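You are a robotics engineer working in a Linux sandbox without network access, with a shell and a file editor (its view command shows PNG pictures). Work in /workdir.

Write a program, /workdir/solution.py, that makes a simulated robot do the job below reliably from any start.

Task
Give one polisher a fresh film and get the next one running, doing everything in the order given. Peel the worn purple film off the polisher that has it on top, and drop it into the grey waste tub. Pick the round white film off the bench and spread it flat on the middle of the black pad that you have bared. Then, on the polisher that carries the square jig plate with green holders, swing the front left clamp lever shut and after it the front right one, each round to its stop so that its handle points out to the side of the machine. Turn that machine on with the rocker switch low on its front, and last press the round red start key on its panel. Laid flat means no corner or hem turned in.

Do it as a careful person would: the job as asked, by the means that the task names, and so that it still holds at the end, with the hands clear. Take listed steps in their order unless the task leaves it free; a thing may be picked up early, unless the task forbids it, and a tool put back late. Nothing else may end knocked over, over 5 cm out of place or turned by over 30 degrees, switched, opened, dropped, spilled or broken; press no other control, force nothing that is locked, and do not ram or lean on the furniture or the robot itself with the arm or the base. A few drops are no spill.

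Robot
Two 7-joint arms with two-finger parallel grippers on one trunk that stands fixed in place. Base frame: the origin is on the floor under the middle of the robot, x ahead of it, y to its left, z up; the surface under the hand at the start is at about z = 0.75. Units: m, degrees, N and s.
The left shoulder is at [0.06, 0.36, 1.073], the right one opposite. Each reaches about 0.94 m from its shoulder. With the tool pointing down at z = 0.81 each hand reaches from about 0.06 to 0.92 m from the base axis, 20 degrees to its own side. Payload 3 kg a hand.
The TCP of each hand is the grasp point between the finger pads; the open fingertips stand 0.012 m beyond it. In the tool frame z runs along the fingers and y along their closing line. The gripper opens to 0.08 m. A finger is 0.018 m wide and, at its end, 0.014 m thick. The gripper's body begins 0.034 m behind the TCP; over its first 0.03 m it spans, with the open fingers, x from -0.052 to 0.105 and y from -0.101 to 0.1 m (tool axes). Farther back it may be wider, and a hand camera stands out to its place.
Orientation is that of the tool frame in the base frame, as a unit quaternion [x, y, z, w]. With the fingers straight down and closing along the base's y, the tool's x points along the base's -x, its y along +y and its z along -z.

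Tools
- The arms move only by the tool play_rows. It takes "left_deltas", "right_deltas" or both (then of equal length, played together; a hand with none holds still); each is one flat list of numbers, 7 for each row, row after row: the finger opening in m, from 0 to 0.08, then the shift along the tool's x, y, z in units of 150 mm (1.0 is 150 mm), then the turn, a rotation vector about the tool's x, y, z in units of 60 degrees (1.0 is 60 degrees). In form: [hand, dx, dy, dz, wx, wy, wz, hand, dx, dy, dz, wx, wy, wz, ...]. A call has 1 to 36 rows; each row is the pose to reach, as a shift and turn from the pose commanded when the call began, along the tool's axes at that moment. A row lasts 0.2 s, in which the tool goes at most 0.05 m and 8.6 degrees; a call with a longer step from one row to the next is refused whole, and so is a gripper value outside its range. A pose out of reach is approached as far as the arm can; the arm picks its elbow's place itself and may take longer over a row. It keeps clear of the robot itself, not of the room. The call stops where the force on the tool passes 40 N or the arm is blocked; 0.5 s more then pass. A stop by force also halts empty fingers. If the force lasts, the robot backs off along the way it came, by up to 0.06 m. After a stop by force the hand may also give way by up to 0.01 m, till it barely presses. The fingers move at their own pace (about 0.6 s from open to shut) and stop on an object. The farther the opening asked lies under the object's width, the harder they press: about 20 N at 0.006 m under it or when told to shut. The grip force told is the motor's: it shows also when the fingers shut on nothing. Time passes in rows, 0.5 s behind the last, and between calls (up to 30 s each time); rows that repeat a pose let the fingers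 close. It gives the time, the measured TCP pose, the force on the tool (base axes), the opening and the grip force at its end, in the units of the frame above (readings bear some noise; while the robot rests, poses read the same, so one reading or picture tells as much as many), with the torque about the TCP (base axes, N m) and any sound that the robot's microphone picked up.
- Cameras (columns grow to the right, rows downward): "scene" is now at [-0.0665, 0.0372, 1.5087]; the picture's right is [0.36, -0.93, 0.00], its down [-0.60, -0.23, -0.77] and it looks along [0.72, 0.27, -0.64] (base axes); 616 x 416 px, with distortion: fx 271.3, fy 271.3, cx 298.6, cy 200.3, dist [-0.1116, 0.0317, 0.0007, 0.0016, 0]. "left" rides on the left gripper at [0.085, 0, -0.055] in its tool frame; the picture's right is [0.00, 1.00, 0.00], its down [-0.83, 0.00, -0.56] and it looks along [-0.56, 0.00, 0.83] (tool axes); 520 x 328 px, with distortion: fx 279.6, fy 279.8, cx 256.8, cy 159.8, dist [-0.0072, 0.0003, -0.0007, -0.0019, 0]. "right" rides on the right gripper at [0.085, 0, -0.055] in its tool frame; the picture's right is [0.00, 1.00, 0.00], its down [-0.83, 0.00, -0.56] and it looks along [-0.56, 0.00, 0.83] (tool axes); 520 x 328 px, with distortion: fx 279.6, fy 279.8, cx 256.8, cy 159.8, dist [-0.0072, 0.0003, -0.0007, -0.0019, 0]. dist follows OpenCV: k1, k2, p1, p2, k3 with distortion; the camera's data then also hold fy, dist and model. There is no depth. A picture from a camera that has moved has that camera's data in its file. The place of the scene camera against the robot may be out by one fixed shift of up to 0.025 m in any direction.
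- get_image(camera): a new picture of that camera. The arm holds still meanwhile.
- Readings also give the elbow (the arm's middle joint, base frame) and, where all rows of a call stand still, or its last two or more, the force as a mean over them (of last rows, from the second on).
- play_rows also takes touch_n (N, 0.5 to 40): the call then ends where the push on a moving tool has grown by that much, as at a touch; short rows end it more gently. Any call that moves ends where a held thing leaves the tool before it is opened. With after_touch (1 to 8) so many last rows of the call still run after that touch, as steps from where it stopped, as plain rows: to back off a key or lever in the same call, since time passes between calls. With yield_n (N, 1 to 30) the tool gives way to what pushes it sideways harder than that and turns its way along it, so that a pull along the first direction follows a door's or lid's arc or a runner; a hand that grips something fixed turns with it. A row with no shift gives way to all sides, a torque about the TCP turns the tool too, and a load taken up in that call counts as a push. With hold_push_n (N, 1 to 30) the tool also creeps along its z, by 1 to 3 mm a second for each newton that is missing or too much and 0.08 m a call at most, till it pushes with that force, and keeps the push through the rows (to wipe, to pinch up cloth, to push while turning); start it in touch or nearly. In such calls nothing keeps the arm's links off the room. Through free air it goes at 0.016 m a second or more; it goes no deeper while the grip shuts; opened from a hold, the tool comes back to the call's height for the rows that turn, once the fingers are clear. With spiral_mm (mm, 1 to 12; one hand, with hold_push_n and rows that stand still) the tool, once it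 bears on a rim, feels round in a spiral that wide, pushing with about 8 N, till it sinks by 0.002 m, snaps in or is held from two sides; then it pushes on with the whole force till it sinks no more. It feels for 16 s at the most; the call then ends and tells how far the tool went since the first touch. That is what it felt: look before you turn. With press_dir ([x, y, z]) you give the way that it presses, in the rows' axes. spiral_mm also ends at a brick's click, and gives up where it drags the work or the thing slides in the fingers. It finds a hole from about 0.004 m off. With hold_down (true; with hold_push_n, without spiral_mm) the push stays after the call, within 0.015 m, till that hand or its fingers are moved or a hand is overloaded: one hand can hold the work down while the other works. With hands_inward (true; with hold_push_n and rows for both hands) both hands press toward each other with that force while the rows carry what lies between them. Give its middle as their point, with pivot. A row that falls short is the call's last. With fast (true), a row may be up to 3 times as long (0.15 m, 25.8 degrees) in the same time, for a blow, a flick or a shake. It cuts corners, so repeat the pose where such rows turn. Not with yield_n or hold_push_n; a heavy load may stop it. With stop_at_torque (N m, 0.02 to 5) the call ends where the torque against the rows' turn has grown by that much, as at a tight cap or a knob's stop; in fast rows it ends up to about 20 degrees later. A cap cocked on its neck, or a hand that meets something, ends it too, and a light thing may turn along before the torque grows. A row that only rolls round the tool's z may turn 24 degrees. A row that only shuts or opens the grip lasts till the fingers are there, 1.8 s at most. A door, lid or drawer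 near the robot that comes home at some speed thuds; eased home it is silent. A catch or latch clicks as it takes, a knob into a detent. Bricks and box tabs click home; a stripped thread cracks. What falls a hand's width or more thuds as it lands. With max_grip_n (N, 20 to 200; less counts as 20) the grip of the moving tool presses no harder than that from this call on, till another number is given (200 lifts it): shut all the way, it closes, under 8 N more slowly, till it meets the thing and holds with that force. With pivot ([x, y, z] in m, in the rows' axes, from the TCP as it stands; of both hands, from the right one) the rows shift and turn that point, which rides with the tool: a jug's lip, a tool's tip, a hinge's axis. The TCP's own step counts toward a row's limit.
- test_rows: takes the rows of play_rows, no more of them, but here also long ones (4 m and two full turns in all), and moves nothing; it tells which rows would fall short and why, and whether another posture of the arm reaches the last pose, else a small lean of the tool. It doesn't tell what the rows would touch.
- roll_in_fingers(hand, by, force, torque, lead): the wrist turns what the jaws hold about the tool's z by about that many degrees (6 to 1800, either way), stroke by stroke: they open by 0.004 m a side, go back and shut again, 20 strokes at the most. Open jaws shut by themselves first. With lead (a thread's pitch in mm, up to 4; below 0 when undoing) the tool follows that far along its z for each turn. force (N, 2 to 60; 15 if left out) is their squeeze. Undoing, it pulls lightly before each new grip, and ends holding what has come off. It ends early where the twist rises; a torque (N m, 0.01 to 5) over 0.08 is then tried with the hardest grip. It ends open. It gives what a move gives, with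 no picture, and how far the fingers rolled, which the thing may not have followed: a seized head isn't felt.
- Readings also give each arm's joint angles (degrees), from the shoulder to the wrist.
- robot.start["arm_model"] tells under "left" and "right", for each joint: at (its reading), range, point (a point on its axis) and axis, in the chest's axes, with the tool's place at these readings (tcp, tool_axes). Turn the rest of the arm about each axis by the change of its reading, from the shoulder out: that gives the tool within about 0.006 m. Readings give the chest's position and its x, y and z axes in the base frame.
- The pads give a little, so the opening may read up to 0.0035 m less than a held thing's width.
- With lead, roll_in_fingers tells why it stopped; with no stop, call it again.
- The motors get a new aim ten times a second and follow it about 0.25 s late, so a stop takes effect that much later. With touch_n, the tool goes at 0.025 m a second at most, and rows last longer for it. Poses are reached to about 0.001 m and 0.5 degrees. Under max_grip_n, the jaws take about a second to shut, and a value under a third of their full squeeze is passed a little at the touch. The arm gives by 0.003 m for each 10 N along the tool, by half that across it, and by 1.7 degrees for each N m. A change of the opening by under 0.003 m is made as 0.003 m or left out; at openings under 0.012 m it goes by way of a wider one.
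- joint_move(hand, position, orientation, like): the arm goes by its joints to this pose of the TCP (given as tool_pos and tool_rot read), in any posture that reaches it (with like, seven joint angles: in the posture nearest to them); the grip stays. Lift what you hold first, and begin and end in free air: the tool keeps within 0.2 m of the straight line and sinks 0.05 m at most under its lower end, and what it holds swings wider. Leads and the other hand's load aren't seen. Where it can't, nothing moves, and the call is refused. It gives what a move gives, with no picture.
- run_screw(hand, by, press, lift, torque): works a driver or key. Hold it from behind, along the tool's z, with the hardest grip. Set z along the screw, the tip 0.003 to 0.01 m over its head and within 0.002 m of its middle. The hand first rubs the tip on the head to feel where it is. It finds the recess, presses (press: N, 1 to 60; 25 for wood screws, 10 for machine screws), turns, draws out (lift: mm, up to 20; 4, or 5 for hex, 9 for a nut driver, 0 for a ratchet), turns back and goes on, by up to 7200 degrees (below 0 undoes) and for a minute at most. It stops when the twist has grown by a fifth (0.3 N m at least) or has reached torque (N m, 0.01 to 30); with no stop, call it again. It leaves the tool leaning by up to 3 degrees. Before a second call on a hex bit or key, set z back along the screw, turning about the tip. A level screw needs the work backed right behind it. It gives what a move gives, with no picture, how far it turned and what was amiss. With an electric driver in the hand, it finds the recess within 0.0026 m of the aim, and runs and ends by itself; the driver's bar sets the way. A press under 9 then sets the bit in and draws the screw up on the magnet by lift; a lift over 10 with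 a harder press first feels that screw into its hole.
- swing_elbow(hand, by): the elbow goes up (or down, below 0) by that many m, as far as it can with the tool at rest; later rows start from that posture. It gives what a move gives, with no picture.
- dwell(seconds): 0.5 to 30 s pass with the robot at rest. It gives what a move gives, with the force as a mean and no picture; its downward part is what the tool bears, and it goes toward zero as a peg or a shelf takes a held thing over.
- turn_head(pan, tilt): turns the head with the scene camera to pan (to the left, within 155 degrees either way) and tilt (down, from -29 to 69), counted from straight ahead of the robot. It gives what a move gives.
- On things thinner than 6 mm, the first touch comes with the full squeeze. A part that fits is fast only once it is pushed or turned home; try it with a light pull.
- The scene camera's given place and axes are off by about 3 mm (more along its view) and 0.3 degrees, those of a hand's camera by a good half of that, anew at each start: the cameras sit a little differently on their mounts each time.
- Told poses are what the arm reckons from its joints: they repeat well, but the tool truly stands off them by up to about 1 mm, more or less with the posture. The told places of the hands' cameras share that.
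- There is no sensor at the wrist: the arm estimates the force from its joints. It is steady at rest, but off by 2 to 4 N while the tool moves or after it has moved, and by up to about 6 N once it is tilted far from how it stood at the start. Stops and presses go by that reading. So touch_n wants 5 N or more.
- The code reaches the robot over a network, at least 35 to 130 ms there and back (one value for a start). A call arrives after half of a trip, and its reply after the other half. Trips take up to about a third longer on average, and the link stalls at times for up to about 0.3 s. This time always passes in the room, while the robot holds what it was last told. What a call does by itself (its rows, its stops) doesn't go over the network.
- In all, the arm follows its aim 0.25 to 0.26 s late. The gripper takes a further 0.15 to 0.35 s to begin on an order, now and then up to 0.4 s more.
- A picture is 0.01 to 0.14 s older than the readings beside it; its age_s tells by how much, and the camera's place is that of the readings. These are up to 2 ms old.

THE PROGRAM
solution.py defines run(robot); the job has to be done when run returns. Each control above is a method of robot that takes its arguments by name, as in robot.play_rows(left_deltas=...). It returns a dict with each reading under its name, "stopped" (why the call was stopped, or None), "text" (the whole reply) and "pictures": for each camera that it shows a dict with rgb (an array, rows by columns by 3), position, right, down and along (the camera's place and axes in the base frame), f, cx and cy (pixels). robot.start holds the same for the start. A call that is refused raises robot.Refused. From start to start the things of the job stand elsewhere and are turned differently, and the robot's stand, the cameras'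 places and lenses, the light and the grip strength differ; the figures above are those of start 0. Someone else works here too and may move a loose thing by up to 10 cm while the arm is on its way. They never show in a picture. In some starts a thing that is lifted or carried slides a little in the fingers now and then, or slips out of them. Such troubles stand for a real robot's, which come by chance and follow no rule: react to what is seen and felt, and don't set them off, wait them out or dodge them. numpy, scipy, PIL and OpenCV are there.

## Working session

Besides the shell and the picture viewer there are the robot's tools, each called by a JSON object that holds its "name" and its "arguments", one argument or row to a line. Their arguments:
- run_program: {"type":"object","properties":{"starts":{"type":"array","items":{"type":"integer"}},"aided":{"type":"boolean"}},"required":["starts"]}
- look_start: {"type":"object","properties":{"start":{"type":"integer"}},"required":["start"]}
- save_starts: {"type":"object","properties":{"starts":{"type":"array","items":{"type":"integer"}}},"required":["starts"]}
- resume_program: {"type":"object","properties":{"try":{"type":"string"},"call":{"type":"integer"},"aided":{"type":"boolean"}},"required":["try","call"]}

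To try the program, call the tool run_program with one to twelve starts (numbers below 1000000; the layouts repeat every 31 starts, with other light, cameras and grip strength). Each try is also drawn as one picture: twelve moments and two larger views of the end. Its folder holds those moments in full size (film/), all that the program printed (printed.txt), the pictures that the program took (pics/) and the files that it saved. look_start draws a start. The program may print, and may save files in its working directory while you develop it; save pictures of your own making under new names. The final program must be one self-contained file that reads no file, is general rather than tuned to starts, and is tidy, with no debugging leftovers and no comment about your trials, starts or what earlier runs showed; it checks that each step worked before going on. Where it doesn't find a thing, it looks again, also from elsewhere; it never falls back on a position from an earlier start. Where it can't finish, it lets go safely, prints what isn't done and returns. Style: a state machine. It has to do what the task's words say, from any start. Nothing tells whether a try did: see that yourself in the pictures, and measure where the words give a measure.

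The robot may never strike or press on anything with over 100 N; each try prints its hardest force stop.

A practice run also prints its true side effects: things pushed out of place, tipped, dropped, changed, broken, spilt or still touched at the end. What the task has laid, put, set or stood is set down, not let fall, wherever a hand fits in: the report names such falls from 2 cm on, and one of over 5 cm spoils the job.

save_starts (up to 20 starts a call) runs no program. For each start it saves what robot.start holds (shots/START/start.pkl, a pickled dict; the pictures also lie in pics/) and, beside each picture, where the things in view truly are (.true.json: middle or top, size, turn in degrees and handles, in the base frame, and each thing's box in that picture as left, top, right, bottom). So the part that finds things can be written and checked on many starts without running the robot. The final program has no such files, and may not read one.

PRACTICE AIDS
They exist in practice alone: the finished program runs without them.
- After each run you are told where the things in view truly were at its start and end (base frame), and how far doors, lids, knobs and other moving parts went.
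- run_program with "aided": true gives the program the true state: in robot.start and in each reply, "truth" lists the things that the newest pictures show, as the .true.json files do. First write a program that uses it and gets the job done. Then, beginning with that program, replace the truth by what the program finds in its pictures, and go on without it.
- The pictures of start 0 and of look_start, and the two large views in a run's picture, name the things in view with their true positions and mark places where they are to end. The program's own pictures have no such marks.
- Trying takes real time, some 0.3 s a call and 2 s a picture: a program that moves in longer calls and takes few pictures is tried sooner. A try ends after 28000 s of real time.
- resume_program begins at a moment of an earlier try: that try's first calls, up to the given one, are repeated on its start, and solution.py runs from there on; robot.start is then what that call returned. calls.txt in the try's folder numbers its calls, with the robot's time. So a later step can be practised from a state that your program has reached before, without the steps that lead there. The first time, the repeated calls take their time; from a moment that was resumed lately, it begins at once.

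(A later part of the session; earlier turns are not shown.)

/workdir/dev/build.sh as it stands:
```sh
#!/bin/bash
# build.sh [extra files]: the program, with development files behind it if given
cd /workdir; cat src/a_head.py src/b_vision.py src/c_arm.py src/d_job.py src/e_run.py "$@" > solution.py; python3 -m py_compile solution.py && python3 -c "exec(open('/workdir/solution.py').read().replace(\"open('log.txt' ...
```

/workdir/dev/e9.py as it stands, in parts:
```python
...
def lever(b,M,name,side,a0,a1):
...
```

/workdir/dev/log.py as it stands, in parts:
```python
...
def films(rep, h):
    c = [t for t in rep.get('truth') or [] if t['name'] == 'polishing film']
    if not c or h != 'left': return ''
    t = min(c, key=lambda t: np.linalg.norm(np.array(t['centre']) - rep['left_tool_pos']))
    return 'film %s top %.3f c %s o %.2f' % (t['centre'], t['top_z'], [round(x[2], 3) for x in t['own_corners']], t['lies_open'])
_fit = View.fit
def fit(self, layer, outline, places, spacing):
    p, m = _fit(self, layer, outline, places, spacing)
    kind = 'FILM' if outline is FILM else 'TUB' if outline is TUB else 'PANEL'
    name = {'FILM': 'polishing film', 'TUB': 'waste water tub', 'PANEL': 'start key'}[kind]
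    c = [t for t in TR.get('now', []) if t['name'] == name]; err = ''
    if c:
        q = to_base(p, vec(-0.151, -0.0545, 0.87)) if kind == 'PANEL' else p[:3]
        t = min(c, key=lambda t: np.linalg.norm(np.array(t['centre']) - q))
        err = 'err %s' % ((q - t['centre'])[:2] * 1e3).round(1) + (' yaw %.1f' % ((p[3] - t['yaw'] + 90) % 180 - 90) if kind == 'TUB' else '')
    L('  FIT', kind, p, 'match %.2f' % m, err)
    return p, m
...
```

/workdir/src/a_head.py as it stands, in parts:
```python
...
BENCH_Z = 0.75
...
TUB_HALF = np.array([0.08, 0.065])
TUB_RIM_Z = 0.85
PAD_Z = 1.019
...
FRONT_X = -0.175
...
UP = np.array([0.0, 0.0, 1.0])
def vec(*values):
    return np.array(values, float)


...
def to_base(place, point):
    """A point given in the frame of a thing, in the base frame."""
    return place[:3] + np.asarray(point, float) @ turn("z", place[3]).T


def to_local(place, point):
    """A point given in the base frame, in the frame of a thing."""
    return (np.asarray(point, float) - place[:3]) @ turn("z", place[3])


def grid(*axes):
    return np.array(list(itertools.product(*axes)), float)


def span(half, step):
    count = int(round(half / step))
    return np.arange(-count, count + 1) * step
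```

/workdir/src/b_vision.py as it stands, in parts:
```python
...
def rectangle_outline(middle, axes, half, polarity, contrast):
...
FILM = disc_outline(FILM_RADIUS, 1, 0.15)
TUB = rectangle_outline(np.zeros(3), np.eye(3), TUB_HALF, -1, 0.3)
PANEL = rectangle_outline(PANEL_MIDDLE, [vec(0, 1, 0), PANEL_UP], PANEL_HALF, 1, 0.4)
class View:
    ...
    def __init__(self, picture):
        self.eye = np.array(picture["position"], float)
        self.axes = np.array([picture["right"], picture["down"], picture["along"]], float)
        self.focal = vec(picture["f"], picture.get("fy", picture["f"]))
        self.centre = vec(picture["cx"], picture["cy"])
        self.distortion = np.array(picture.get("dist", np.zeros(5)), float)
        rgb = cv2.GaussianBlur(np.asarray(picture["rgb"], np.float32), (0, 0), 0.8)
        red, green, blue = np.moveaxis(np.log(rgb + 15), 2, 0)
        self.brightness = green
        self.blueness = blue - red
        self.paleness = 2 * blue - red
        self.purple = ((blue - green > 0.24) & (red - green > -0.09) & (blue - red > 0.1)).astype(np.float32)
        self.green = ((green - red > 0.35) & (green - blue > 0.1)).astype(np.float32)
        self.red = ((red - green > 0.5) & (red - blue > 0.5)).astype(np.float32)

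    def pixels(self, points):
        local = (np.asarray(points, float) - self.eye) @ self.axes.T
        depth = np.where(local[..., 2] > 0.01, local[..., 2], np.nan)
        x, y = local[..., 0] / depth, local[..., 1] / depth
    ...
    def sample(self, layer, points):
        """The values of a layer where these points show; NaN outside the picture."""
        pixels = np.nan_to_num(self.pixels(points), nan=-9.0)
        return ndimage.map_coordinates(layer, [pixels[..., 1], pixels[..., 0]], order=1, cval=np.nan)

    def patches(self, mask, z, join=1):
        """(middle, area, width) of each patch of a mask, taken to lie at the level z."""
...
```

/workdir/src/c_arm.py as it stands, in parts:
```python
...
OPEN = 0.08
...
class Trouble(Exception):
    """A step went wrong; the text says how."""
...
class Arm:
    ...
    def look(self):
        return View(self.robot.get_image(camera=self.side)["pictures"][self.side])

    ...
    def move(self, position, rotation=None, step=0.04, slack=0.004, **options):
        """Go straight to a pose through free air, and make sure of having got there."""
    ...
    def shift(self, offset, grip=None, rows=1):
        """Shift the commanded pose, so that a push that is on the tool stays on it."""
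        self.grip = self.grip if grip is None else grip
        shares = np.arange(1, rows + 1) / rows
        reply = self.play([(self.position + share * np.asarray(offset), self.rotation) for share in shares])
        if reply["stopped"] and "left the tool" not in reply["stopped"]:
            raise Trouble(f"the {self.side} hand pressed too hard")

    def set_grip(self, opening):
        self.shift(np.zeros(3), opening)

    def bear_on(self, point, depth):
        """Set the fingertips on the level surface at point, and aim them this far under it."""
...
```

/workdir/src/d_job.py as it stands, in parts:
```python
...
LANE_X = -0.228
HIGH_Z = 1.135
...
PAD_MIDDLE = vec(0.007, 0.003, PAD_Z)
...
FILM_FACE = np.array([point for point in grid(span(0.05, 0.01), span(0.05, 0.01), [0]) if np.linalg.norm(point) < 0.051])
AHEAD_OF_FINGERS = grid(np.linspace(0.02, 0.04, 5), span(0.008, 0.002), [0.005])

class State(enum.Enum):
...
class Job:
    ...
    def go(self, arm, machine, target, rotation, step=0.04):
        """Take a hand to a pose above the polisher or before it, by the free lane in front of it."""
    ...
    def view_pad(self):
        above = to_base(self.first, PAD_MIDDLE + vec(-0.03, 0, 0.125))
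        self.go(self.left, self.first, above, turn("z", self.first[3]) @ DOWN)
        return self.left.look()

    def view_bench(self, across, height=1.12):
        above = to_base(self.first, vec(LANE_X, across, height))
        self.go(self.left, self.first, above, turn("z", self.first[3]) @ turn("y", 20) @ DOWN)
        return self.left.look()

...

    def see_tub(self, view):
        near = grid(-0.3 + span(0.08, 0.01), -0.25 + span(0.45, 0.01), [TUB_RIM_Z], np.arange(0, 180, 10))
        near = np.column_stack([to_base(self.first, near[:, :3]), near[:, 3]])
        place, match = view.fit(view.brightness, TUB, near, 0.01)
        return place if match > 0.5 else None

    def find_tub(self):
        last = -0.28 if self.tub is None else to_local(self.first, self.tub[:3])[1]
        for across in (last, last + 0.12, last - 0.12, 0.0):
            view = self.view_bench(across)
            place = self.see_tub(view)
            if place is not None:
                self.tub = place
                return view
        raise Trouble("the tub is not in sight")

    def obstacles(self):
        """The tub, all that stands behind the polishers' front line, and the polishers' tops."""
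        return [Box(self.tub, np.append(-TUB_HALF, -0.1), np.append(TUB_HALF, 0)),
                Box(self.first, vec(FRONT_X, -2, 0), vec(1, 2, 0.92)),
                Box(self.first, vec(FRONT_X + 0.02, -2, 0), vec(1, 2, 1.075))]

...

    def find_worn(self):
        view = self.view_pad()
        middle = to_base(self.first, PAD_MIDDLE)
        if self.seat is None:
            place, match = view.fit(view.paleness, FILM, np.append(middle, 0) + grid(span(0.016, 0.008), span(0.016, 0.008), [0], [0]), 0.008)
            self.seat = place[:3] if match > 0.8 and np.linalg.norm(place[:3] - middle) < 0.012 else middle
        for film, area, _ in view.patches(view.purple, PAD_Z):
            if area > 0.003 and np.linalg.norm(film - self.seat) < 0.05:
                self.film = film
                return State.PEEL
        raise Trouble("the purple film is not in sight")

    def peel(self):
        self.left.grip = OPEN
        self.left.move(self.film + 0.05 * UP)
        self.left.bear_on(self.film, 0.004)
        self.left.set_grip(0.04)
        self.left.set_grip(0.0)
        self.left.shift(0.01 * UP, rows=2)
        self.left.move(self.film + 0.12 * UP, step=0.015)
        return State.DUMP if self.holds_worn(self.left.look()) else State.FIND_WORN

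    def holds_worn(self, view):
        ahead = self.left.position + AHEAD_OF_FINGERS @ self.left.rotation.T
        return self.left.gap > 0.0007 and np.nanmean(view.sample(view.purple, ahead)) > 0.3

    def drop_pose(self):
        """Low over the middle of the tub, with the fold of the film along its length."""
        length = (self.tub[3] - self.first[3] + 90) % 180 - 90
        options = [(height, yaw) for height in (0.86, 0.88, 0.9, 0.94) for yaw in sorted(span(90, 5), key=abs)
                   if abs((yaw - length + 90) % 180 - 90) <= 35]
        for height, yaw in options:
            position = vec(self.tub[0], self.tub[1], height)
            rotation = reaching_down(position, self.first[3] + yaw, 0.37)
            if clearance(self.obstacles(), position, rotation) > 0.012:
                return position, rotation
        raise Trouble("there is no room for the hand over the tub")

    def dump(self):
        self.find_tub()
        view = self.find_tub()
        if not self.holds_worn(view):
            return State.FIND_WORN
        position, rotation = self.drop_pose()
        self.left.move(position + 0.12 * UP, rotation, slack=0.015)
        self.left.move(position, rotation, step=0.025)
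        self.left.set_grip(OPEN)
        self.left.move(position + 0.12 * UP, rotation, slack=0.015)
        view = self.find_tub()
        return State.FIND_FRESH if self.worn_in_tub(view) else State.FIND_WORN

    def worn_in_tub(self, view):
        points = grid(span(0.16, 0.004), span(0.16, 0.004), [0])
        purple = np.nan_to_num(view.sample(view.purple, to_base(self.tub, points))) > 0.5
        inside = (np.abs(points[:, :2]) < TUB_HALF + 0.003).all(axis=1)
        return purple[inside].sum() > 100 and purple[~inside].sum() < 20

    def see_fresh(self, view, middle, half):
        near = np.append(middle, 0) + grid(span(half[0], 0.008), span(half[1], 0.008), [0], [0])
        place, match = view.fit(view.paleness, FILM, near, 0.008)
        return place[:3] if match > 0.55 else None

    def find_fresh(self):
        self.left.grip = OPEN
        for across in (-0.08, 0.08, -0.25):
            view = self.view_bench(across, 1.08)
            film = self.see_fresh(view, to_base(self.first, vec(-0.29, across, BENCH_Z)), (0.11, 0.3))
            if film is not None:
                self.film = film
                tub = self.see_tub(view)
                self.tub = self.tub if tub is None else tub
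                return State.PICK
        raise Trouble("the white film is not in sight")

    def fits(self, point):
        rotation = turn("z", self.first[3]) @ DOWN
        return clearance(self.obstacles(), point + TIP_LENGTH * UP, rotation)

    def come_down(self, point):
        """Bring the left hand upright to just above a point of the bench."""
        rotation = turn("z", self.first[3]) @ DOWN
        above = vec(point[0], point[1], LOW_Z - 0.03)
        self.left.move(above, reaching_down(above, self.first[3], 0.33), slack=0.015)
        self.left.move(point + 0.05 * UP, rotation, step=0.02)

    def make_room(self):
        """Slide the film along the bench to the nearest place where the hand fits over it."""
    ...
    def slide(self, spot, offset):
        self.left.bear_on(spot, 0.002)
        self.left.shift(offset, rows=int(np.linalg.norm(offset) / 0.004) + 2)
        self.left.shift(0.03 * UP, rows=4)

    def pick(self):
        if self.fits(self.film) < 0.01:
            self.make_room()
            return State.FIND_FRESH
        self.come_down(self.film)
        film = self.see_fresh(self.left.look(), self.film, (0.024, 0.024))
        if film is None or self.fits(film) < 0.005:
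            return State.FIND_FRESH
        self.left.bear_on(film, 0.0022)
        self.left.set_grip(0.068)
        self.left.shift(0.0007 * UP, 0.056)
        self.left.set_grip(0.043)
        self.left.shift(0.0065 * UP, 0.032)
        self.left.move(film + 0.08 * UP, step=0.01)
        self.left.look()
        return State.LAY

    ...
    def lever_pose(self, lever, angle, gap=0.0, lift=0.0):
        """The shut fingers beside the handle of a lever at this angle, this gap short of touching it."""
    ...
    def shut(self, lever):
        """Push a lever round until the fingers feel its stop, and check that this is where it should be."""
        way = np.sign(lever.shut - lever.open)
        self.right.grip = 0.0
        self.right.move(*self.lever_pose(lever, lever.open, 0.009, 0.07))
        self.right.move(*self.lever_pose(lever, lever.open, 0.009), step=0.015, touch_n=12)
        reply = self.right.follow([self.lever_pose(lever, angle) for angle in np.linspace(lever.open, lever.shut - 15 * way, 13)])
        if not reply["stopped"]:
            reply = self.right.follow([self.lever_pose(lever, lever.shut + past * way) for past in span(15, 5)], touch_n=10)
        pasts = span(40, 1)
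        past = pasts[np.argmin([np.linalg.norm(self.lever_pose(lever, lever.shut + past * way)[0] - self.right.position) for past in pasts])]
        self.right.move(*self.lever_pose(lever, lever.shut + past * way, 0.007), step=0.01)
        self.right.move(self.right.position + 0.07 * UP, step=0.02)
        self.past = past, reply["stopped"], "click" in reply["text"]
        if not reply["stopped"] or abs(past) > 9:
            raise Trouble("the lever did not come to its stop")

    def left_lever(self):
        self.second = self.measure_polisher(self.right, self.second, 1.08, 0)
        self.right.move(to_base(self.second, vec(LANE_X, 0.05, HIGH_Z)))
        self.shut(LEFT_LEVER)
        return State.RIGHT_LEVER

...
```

```bash
cd /workdir; grep -h "^W" runs/014_start{0,5,12,2}/log.txt | sed -E 's/c \[[^]]*\]//g; s/o [0-9.]+//g' | cut -c1-200; sed -n 10,22p runs/016_start22/log.txt | cut -c1-120
```

```text
W F  6.4 | g67 F7 ] top 19   | g54 F5 ] top 25   | g42 F4 top 27   | z16.8 top 36   | UP d [0 0] top 98  
W F  6.2 | g68 F10 top 17   | g55 F3 top 25   | g42 F5 top 29   | z17.5 top 41   | UP d [2 1] top 100  
W F  6.6 | g67 F9 top 20   | g54 F4 top 27   | g42 F4 top 32   | z17.3 top 39   | UP d [1 0] top 102  
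W F  3.9 | g68 F6 top 20   | g55 F4 top 27   | g42 F4 top 31   | z16.6 top 39   | UP d [-2 -1] top 99  
W F -0.3 | g70 F6 top 12   | g56 F4 top 20   | g44 F6 top 24   | z16.8 top 35   | UP d [2 0] top 101  
W F  4.3 | g70 F8 ] top 15   | g56 F4 ] top 23   | g42 F8 ] top 26   | z16.4 ] top 37   | UP d [-1  0] top 99  
W F  2.7 | g70 F13 top 17   | g58 F3 ] top 26   | g44 F4 ] top 31   | z16.7 top 39   | UP d [2 2] top 101  
W F  2.2 | g70 F6 top 17   | g56 F4 top 26   | g43 F5 ] top 30   | z17.7 ] top 40   | UP d [0 1] top 102  
W F  5.4 | g70 F6 ] top 20   | g56 F6 ] top 30   | g44 F4 ] top 42   | z15.4 ] top 37   | z16.3 ] top 40   | UP d [3 5] top 121  
W F  4.5 | g70 F4 top 19   | g57 F4 ] top 28   | g44 F6 ] top 35   | z15.8 ] top 37   | z16.1 top 38   | UP d [-1  7] top 121  
W F  5.7 | g70 F6 ] top  7   | g57 F5 10] top 13   | g45 F5 ] top 24   | z15.3 ] top 25   | z15.8 ] top 36   | UP d [ 1 -7] top 94  
W F  5.2 | g70 F5 top 25   | g57 F5 top 33   | g45 F6 top 42   | z15.6 top 36   | z15.9 top 43   | UP d [3 3] top 101  
W F  0.8 | g70 F3 ] top 17   | g42 F5 ] top 28   | z15.7 ] top 36   | z15.9 ] top 37   | UP d [1 0] top 107  
W F  6.3 | g70 F6 top 16   | g41 F6 top 30   | z15.3 ] top 34   | z15.4 ] top 36   | UP d [-1  0] top 101  
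W F  5.7 | g70 F5 top 17   | g41 F6 ] top 29   | z14.9 ] top 34   | z15.2 ] top 37   | UP d [1 0] top 100  
W F  5.8 | g70 F5 top 17   | g40 F6 top 33   | z15.4 ] top 33   | z15.5 ] top 34   | UP d [0 1] top 94  
    7 image left
  FIT FILM [0.5641 0.4701 1.019  0.    ] match 1.00 err [2.1 1.1]
STATE peel t=8
    8 l n4  [0.5649, 0.4693, 1.0693] F [0.4, 1.0, -0.2] g 0.08 q [-5, -5, -6, 124, 0, 60, -12]    film [0.562, 0.469, 1.
    9 l n5  [0.5649, 0.4699, 1.036] F [1.1, 0.9, -0.7] g 0.08 q [-5, -3, -6, 127, 0, 55, -12]    film [0.562, 0.469, 1.0
   10 l n2  [0.5646, 0.4696, 1.0344] F [1.3, 1.2, -0.9] g 0.08 q [-5, -3, -6, 127, 0, 55, -12]    film [0.562, 0.469, 1.
   11 l n2  [0.5645, 0.4696, 1.0324] F [0.8, 1.4, -0.3] g 0.08 q [-5, -2, -6, 127, 0, 54, -12]    film [0.562, 0.469, 1.
   12 l n2  [0.5647, 0.4697, 1.0322] F [0.6, 1.7, 3.0] g 0.08 q [-5, -2, -6, 128, 0, 54, -12]    film [0.562, 0.469, 1.0
   13 l n1  [0.5654, 0.4701, 1.032] F [-0.2, 1.5, 7.3] g 0.08 q [-5, -2, -6, 127, 0, 54, -12]    film [0.563, 0.469, 1.0
   14 l n1  [0.5653, 0.4698, 1.032] F [0.9, 2.8, 7.3] g 0.0396 q [-5, -2, -6, 127, 0, 54, -11]    film [0.563, 0.469, 1.
   15 l n1  [0.5658, 0.4694, 1.0322] F [0.5, 1.9, 7.3] g 0.0016 q [-5, -2, -6, 127, 0, 54, -11]    film [0.563, 0.47, 1.
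   16 l n2  [0.5651, 0.4699, 1.0378] F [0.8, 2.1, -0.3] g 0.0016 q [-5, -3, -6, 127, 0, 55, -11]    film [0.562, 0.47, 1
   17 l n8  [0.5644, 0.4697, 1.1397] F [0.2, 1.1, -1.4] g 0.0016 q [-5, -7, -6, 117, 0, 70, -11]    film [0.562, 0.47, 1
```

```bash
cd /workdir; python3 - <<'E'
s=open('src/b_vision.py').read()
s=s.replace("TUB = rectangle_outline(np.zeros(3), np.eye(3), TUB_HALF, -1, 0.3)","TUB = rectangle_outline(np.zeros(3), np.eye(3), TUB_HALF - 0.006, -1, 0.15)")
s=s.replace("""        self.red = ((red - green > 0.5) & (red - blue > 0.5)).astype(np.float32)
""","""        self.red = ((red - green > 0.5) & (red - blue > 0.5)).astype(np.float32)
        # The tub's thin light rim, widened so that a coarse search cannot step over it.
        self.rims = cv2.dilate(green, np.ones((5, 5), np.uint8))
        self.rims[cv2.dilate(self.purple, np.ones((9, 9), np.uint8)) > 0] = np.nan
""")
open('src/b_vision.py','w').write(s)

s=open('src/d_job.py').read()
def between(s,a,b,new):
    i=s.index(a); j=s.index(b,i); return s[:i]+new+s[j:]
s=s.replace("AHEAD_OF_FINGERS = grid(np.linspace(0.02, 0.04, 5), span(0.008, 0.002), [0.005])","AHEAD_OF_FINGERS = grid(np.linspace(0.016, 0.024, 5), span(0.006, 0.002), [0.005])\nFRESH_DEPTHS = (0.003, 0.002)")
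s=between(s,"    def see_tub(","    def obstacles(",'''    def find_tub(self):
        """Look until nearly the whole rim of the tub shows; the view is from its side, past a held film."""
        across = -0.15 if self.tub is None else to_local(self.first, self.tub[:3])[1] + 0.13
        for aside in (0.13, -0.13, 0.2, 0):
            view = self.view_bench(across)
            near = grid(-0.3 + span(0.072, 0.006), across + span(0.33, 0.006), [TUB_RIM_Z], np.arange(0, 180, 7.5))
            near[:, :3] = to_base(self.first, near[:, :3])
            place, match = view.fit(view.rims, TUB, near, 0.006)
            if match > 0.66:
                self.tub = place
                return view
            across = np.clip(to_local(self.first, place[:3])[1] + aside, -0.5, 0.1)
        raise Trouble("the tub is not in sight")

''')
s=between(s,"    def find_worn(","    def drop_pose(",'''    def find_worn(self):
        if self.holds_worn():
            return State.DUMP
        self.left.grip = OPEN
        view = self.view_pad()
        if self.seat is None:
            middle = to_base(self.first, PAD_MIDDLE)
            film = self.see_film(view, middle, (0.008, 0.008))
            self.seat = film if film is not None and np.linalg.norm(film - middle) < 0.012 else middle
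        for film, area, _ in view.patches(view.purple, PAD_Z):
            if area > 0.003 and np.linalg.norm(film - self.seat) < 0.06:
                self.film = self.seat + np.clip(film - self.seat, -0.025, 0.025)
                return State.PEEL
        if self.worn_in_tub(self.find_tub()):
            return State.FIND_FRESH
        for across in (0.0, -0.25):
            view = self.view_bench(across)
            for film, area, _ in view.patches(view.purple, BENCH_Z):
                if area > 0.003 and to_local(self.first, film)[0] < FRONT_X:
                    self.film = film
                    return State.PEEL
        raise Trouble("the purple film is not in sight")

    def peel(self):
        if not self.stand_over_film():
            return State.FIND_WORN
        self.left.bear_on(self.film, 0.005)
        self.left.set_grip(0.04)
        self.left.set_grip(0.0)
        self.left.shift(0.01 * UP, rows=2)
        self.left.move(self.film + 0.12 * UP, step=0.015, slack=0.015)
        return State.DUMP if self.holds_worn() else State.FIND_WORN

    def holds_worn(self):
        if self.left.gap > 0.02:
            return False
        view = self.left.look()
        return view.sample(view.purple, self.left.position + AHEAD_OF_FINGERS @ self.left.rotation.T).mean() > 0.3

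''')
s=between(s,"    def dump(","    def worn_in_tub(",'''    def dump(self):
        self.find_tub()
        position, rotation = self.drop_pose()
        self.left.move(position + 0.15 * UP, rotation, slack=0.015)
        if not self.holds_worn():
            return State.FIND_WORN
        self.left.move(position, rotation, step=0.025)
        self.left.set_grip(OPEN)
        self.left.move(position + 0.15 * UP, rotation, slack=0.015)
        return State.FIND_FRESH if self.worn_in_tub(self.find_tub()) else State.FIND_WORN

''')
s=s.replace("see_fresh","see_film")
s=s.replace('''                tub = self.see_tub(view)
                self.tub = self.tub if tub is None else tub
''','')
s=s.replace('''        if self.fits(self.film) < 0.01:
            self.make_room()
            return State.FIND_FRESH
        self.come_down(self.film)
''','''        if not self.stand_over_film():
            return State.FIND_FRESH
''')
s=s.replace('''    def pick(self):''','''    def stand_over_film(self):
        """Bring the open left hand just above the film; False where that had to be slid clear first."""
        if self.film[2] > TUB_RIM_Z:
            self.left.move(self.film + 0.05 * UP)
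        elif self.fits(self.film) > 0.01:
            self.come_down(self.film)
        else:
            self.make_room()
            return False
        return True

    def pick(self):''')
s=s.replace("self.left.bear_on(film, 0.0022)","self.left.bear_on(film, FRESH_DEPTHS[0])").replace("self.left.shift(0.0007 * UP, 0.056)","self.left.shift((FRESH_DEPTHS[0] - FRESH_DEPTHS[1]) * UP, 0.056)").replace("self.left.shift(0.0065 * UP, 0.032)","self.left.shift((FRESH_DEPTHS[1] + 0.004) * UP, 0.032)")
s=s.replace("self.left.bear_on(spot, 0.002)","self.left.bear_on(spot, 0.003)")
s=s.replace("        self.right.move(*self.lever_pose(lever, lever.open, 0.009, 0.07))","        self.go(self.right, self.second, *self.lever_pose(lever, lever.open, 0.009, 0.07))")
s=s.replace("        self.right.move(to_base(self.second, vec(LANE_X, 0.05, HIGH_Z)))\n","")
open('src/d_job.py','w').write(s)
s=open('dev/log.py').read()
s=s.replace("        err = 'err %s'","        if np.linalg.norm(q - t['centre']) < 0.3: err = 'err %s'")
s=s.replace("'film %s top %.3f c %s o %.2f' % (t['centre'], t['top_z'], [round(x[2], 3) for x in t['own_corners']], t['lies_open'])","'film %s top %.3f c %s o %.2f' % (t['centre'], t['top_z'], [round((x[2] - t['centre'][2]) * 1e3) for x in t['own_corners']], t['lies_open'])")
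open('dev/log.py','w').write(s)
E
dev/build.sh dev/log.py
```

```text
built
```

{"name": "run_program", "arguments": {
  "starts": [5,13,22],
  "aided": true
}}

```text
start 5: the program ran to its end; ended at 170 s after 125 calls; force stops 4, the hardest at 40 N; side effects: film white is still touched; picture: runs/017_start5/film.png
truly, at the start (base frame, m): polishing film middle [0.662, 0.419, 1.019], its own corners [[0.617, 0.464, 1.019], [0.617, 0.374, 1.019], [0.707, 0.374, 1.019], [0.707, 0.464, 1.019]], 100% lying open; waste water tub middle [0.359, 0.064, 0.8], turned 3.0 degrees; polishing film middle [0.39, 0.4, 0.75], its own corners [[0.345, 0.445, 0.75], [0.345, 0.355, 0.75], [0.435, 0.355, 0.75], [0.435, 0.445, 0.75]], 100% lying open; first polisher pad seat top [0.662, 0.419, 1.019], turned -90.0 degrees; front left clamp lever middle [0.558, 0.014, 1.043], turned to 115.0 degrees (shut 0.0, open 115.0); front right clamp lever middle [0.552, -0.162, 1.043], turned to 115.0 degrees (shut 0.0, open 115.0); mains switch middle [0.489, -0.152, 0.785], turned to -12.0 degrees (shut -12.0, open 12.0); start key middle [0.509, -0.125, 0.87], slid to -0.0 (shut 0.0, open 0.001); green-holder polishing jig middle [0.661, -0.073, 1.029], turned -91.0 degrees; back right clamp lever middle [0.751, -0.181, 1.043], turned to 0.0 degrees (shut 0.0, open 115.0); front right clamp lever middle [0.547, 0.324, 1.043], turned to 112.0 degrees (shut 0.0, open 115.0); back left clamp lever middle [0.758, 0.034, 1.043], turned to 0.0 degrees (shut 0.0, open 115.0); front left clamp lever middle [0.551, 0.501, 1.043], turned to 115.0 degrees (shut 0.0, open 115.0); rubber polishing pad middle [0.662, 0.419, 1.016], turned -90.0 degrees; back right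 clamp lever middle [0.763, 0.325, 1.043], turned to 115.0 degrees (shut 0.0, open 115.0); platen middle [0.662, 0.419, 1.008], turned to -0.0 degrees (shut 0.0, open 360.0)
truly, at the end (base frame, m): polishing film middle [0.36, 0.064, 0.764], its own corners [[0.319, 0.107, 0.754], [0.314, 0.024, 0.759], [0.402, 0.022, 0.754], [0.406, 0.103, 0.765]], 100% lying open; waste water tub middle [0.359, 0.064, 0.8], turned 3.0 degrees; polishing film middle [0.383, 0.393, 0.75], its own corners [[0.337, 0.437, 0.75], [0.34, 0.347, 0.75], [0.429, 0.35, 0.75], [0.427, 0.44, 0.75]], 100% lying open; first polisher pad seat top [0.662, 0.419, 1.019], turned -90.0 degrees; front left clamp lever middle [0.558, 0.014, 1.043], turned to 115.0 degrees (shut 0.0, open 115.0); front right clamp lever middle [0.552, -0.162, 1.043], turned to 115.0 degrees (shut 0.0, open 115.0); mains switch middle [0.489, -0.152, 0.785], turned to -12.0 degrees (shut -12.0, open 12.0); start key middle [0.509, -0.125, 0.87], slid to -0.0 (shut 0.0, open 0.001); start key middle [0.504, 0.361, 0.87], slid to -0.0 (shut 0.0, open 0.001); masking tape roll middle [0.544, 0.223, 0.76], turned -60.0 degrees; first fibre polisher middle [0.63, 0.416, 0.912], turned -90.0 degrees; water bottle middle [0.513, 0.117, 0.828], turned -70.0 degrees; front right clamp lever middle [0.547, 0.324, 1.043], turned to 112.0 degrees (shut 0.0, open 115.0); bottle cap middle [0.513, 0.117, 0.902], turned -70.0 degrees; platen middle [0.662, 0.419, 1.008], turned to 0.0 degrees (shut 0.0, open 360.0); rubber polishing pad middle [0.698, 0.197, 0.815], turned -93.0 degrees
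truly, parts that move: front left clamp lever turns from 0 (shut) to 115 (open) degrees: 115 at the start, 115 to 115 on the way, 115 at the end; front right clamp lever turns from 0 (shut) to 115 (open) degrees: 115 at the start, 115 to 115 on the way, 115 at the end; mains switch turns from -12 (shut) to 12 (open) degrees: -12 at the start, -12 to -12 on the way, -12 at the end; start key slides from 0 (shut) to 1 (open) mm: -0 at the start, -0 to -0 on the way, -0 at the end; back right clamp lever turns from 0 (shut) to 115 (open) degrees: 0 at the start, 0 to 0 on the way, 0 at the end; front right clamp lever turns from 0 (shut) to 115 (open) degrees: 112 at the start, 112 to 112 on the way, 112 at the end; back left clamp lever turns from 0 (shut) to 115 (open) degrees: 0 at the start, 0 to 115 on the way, 115 at the end; front left clamp lever turns from 0 (shut) to 115 (open) degrees: 115 at the start, 115 to 115 on the way, 115 at the end
Could not pick the white film up: the left hand pressed too hard.
Could not pick the white film up: the left hand pressed too hard.
Could not pick the white film up: the left hand pressed too hard.
Could not pick the white film up: the left hand pressed too hard.
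Not done: find the white film; pick the white film up; lay the white film on the pad; spread the white film on the middle of the pad; shut the front left lever; shut the front right lever; turn the jig polisher on; press its start key.

start 13: the program ran to its end; ended at 203 s after 137 calls; force stops 1, the hardest at 40 N; side effects: none; picture: runs/017_start13/film.png
truly, at the start (base frame, m): polishing film middle [0.712, 0.469, 1.019], its own corners [[0.667, 0.514, 1.019], [0.667, 0.424, 1.019], [0.757, 0.424, 1.019], [0.757, 0.514, 1.019]], 100% lying open; waste water tub middle [0.426, 0.297, 0.8], turned 1.0 degrees; polishing film middle [0.44, 0.45, 0.75], its own corners [[0.395, 0.495, 0.75], [0.395, 0.405, 0.75], [0.485, 0.405, 0.75], [0.485, 0.495, 0.75]], 100% lying open; first polisher pad seat top [0.712, 0.469, 1.019], turned -90.0 degrees; front left clamp lever middle [0.608, 0.064, 1.043], turned to 115.0 degrees (shut 0.0, open 115.0); front right clamp lever middle [0.602, -0.112, 1.043], turned to 115.0 degrees (shut 0.0, open 115.0); mains switch middle [0.539, -0.102, 0.785], turned to -12.0 degrees (shut -12.0, open 12.0); start key middle [0.559, -0.075, 0.87], slid to -0.0 (shut 0.0, open 0.001); front right clamp lever middle [0.597, 0.374, 1.043], turned to 112.0 degrees (shut 0.0, open 115.0); front left clamp lever middle [0.601, 0.551, 1.043], turned to 115.0 degrees (shut 0.0, open 115.0); green-holder polishing jig middle [0.711, -0.022, 1.029], turned -91.0 degrees; platen middle [0.718, -0.019, 1.008], turned to 0.0 degrees (shut 0.0, open 360.0); rubber polishing pad middle [0.712, 0.469, 1.016], turned -90.0 degrees; platen middle [0.712, 0.469, 1.008], turned to -0.0 degrees (shut 0.0, open 360.0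); back right clamp lever middle [0.813, 0.376, 1.043], turned to 115.0 degrees (shut 0.0, open 115.0); back right clamp lever middle [0.801, -0.131, 1.043], turned to 0.0 degrees (shut 0.0, open 115.0)
truly, at the end (base frame, m): polishing film middle [0.43, 0.299, 0.768], its own corners [[0.386, 0.336, 0.755], [0.393, 0.259, 0.766], [0.472, 0.263, 0.781], [0.472, 0.335, 0.757]], 85% lying open; waste water tub middle [0.426, 0.297, 0.8], turned 1.0 degrees; polishing film middle [0.711, 0.47, 1.022], its own corners [[0.667, 0.515, 1.027], [0.666, 0.426, 1.024], [0.755, 0.424, 1.02], [0.756, 0.514, 1.019]], 100% lying open; first polisher pad seat top [0.712, 0.469, 1.019], turned -90.0 degrees; front left clamp lever middle [0.614, 0.086, 1.043], turned to 0.0 degrees (shut 0.0, open 115.0); front right clamp lever middle [0.619, -0.129, 1.043], turned to 0.0 degrees (shut 0.0, open 115.0); mains switch middle [0.539, -0.102, 0.785], turned to 12.0 degrees (shut -12.0, open 12.0); start key middle [0.559, -0.075, 0.87], slid to -0.0 (shut 0.0, open 0.001); front left clamp lever middle [0.601, 0.551, 1.043], turned to 115.0 degrees (shut 0.0, open 115.0); clear key middle [0.559, -0.053, 0.87], slid to -0.0 (shut 0.0, open 0.001); jog key middle [0.56, -0.03, 0.87], slid to -0.0 (shut 0.0, open 0.001); front right clamp lever middle [0.597, 0.374, 1.043], turned to 112.0 degrees (shut 0.0, open 115.0); down key middle [0.56, -0.008, 0.87], slid to -0.0 (shut 0.0, open 0.001); up key middle [0.56, 0.015, 0.87], slid to -0.0 (shut 0.0, open 0.001); mode key middle [0.561, 0.037, 0.87], slid to -0.0 (shut 0.0, open 0.001); platen middle [0.706, -0.017, 1.008], turned to -108.0 degrees (shut 0.0, open 360.0)
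truly, parts that move: front left clamp lever turns from 0 (shut) to 115 (open) degrees: 115 at the start, -0 to 115 on the way, 0 at the end; front right clamp lever turns from 0 (shut) to 115 (open) degrees: 115 at the start, -0 to 115 on the way, 0 at the end; mains switch turns from -12 (shut) to 12 (open) degrees: -12 at the start, -12 to 12 on the way, 12 at the end; start key slides from 0 (shut) to 1 (open) mm: -0 at the start, -0 to 1.1 on the way, -0 at the end; front right clamp lever turns from 0 (shut) to 115 (open) degrees: 112 at the start, 112 to 112 on the way, 112 at the end; front left clamp lever turns from 0 (shut) to 115 (open) degrees: 115 at the start, 115 to 115 on the way, 115 at the end; platen turns from 0 (shut) to 360 (open) degrees: 0 at the start, 0 to 0 on the way, 0 at the end; platen turns from 0 (shut) to 360 (open) degrees: -0 at the start, -0 to -0 on the way, 0 at the end
Could not peel the purple film off: the left hand pressed too hard.
Could not turn the jig polisher on: the right hand cannot reach [ 0.515 -0.151  0.791].
The job is done.

start 22: the program ran to its end; ended at 139 s after 112 calls; force stops 5, the hardest at 40 N; side effects: none; picture: runs/017_start22/film.png
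truly, at the start (base frame, m): polishing film middle [0.562, 0.469, 1.019], its own corners [[0.517, 0.514, 1.019], [0.517, 0.424, 1.019], [0.607, 0.424, 1.019], [0.607, 0.514, 1.019]], 100% lying open; waste water tub middle [0.265, 0.184, 0.8], turned -104.0 degrees; polishing film middle [0.29, 0.45, 0.75], its own corners [[0.245, 0.495, 0.75], [0.245, 0.405, 0.75], [0.335, 0.405, 0.75], [0.335, 0.495, 0.75]], 100% lying open; first polisher pad seat top [0.562, 0.469, 1.019], turned -90.0 degrees; front left clamp lever middle [0.458, 0.064, 1.043], turned to 115.0 degrees (shut 0.0, open 115.0); front right clamp lever middle [0.452, -0.112, 1.043], turned to 115.0 degrees (shut 0.0, open 115.0); mains switch middle [0.389, -0.102, 0.785], turned to -12.0 degrees (shut -12.0, open 12.0); start key middle [0.409, -0.075, 0.87], slid to -0.0 (shut 0.0, open 0.001); front right clamp lever middle [0.447, 0.374, 1.043], turned to 112.0 degrees (shut 0.0, open 115.0); front left clamp lever middle [0.451, 0.551, 1.043], turned to 115.0 degrees (shut 0.0, open 115.0); rubber polishing pad middle [0.562, 0.469, 1.016], turned -90.0 degrees; platen middle [0.562, 0.469, 1.008], turned to -0.0 degrees (shut 0.0, open 360.0); back right clamp lever middle [0.663, 0.376, 1.043], turned to 115.0 degrees (shut 0.0, open 115.0); back left clamp lever middle [0.66, 0.553, 1.043], turned to 115.0 degrees (shut 0.0, open 115.0); green-holder polishing jig middle [0.561, -0.022, 1.029], turned -91.0 degrees; back right clamp lever middle [0.651, -0.131, 1.043], turned to 0.0 degrees (shut 0.0, open 115.0)
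truly, at the end (base frame, m): polishing film middle [0.263, 0.174, 0.763], its own corners [[0.204, 0.16, 0.755], [0.275, 0.116, 0.754], [0.321, 0.189, 0.758], [0.252, 0.233, 0.761]], 99% lying open; waste water tub middle [0.265, 0.184, 0.8], turned -104.0 degrees; first polisher pad seat top [0.562, 0.469, 1.019], turned -90.0 degrees; front left clamp lever middle [0.458, 0.064, 1.043], turned to 115.0 degrees (shut 0.0, open 115.0); front right clamp lever middle [0.452, -0.112, 1.043], turned to 115.0 degrees (shut 0.0, open 115.0); mains switch middle [0.389, -0.102, 0.785], turned to -12.0 degrees (shut -12.0, open 12.0); start key middle [0.409, -0.075, 0.87], slid to -0.0 (shut 0.0, open 0.001); rubber polishing pad middle [0.562, 0.469, 1.016], turned -90.0 degrees; platen middle [0.562, 0.469, 1.008], turned to 0.0 degrees (shut 0.0, open 360.0); front left clamp lever middle [0.451, 0.551, 1.043], turned to 115.0 degrees (shut 0.0, open 115.0); front right clamp lever middle [0.447, 0.374, 1.043], turned to 112.0 degrees (shut 0.0, open 115.0); back left clamp lever middle [0.66, 0.553, 1.043], turned to 115.0 degrees (shut 0.0, open 115.0); back right clamp lever middle [0.663, 0.376, 1.043], turned to 115.0 degrees (shut 0.0, open 115.0); first fibre polisher middle [0.53, 0.466, 0.912], turned -90.0 degrees; bottle cap middle [0.51, -0.455, 0.902], turned -70.0 degrees; fibre connector middle [0.616, 0.765, 0.963], turned -100.0 degrees
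truly, parts that move: front left clamp lever turns from 0 (shut) to 115 (open) degrees: 115 at the start, 115 to 115 on the way, 115 at the end; front right clamp lever turns from 0 (shut) to 115 (open) degrees: 115 at the start, 115 to 115 on the way, 115 at the end; mains switch turns from -12 (shut) to 12 (open) degrees: -12 at the start, -12 to -12 on the way, -12 at the end; start key slides from 0 (shut) to 1 (open) mm: -0 at the start, -0 to -0 on the way, -0 at the end; front right clamp lever turns from 0 (shut) to 115 (open) degrees: 112 at the start, 112 to 112 on the way, 112 at the end; front left clamp lever turns from 0 (shut) to 115 (open) degrees: 115 at the start, 115 to 115 on the way, 115 at the end; platen turns from 0 (shut) to 360 (open) degrees: -0 at the start, -0 to -0 on the way, 0 at the end; back right clamp lever turns from 0 (shut) to 115 (open) degrees: 115 at the start, 115 to 115 on the way, 115 at the end
Could not pick the white film up: the left hand pressed too hard.
Could not pick the white film up: the left hand pressed too hard.
Could not pick the white film up: the left hand pressed too hard.
Could not pick the white film up: the left hand pressed too hard.
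Could not pick the white film up: the left hand pressed too hard.
Not done: find the white film; pick the white film up; lay the white film on the pad; spread the white film on the middle of the pad; shut the front left lever; shut the front right lever; turn the jig polisher on; press its start key.
```

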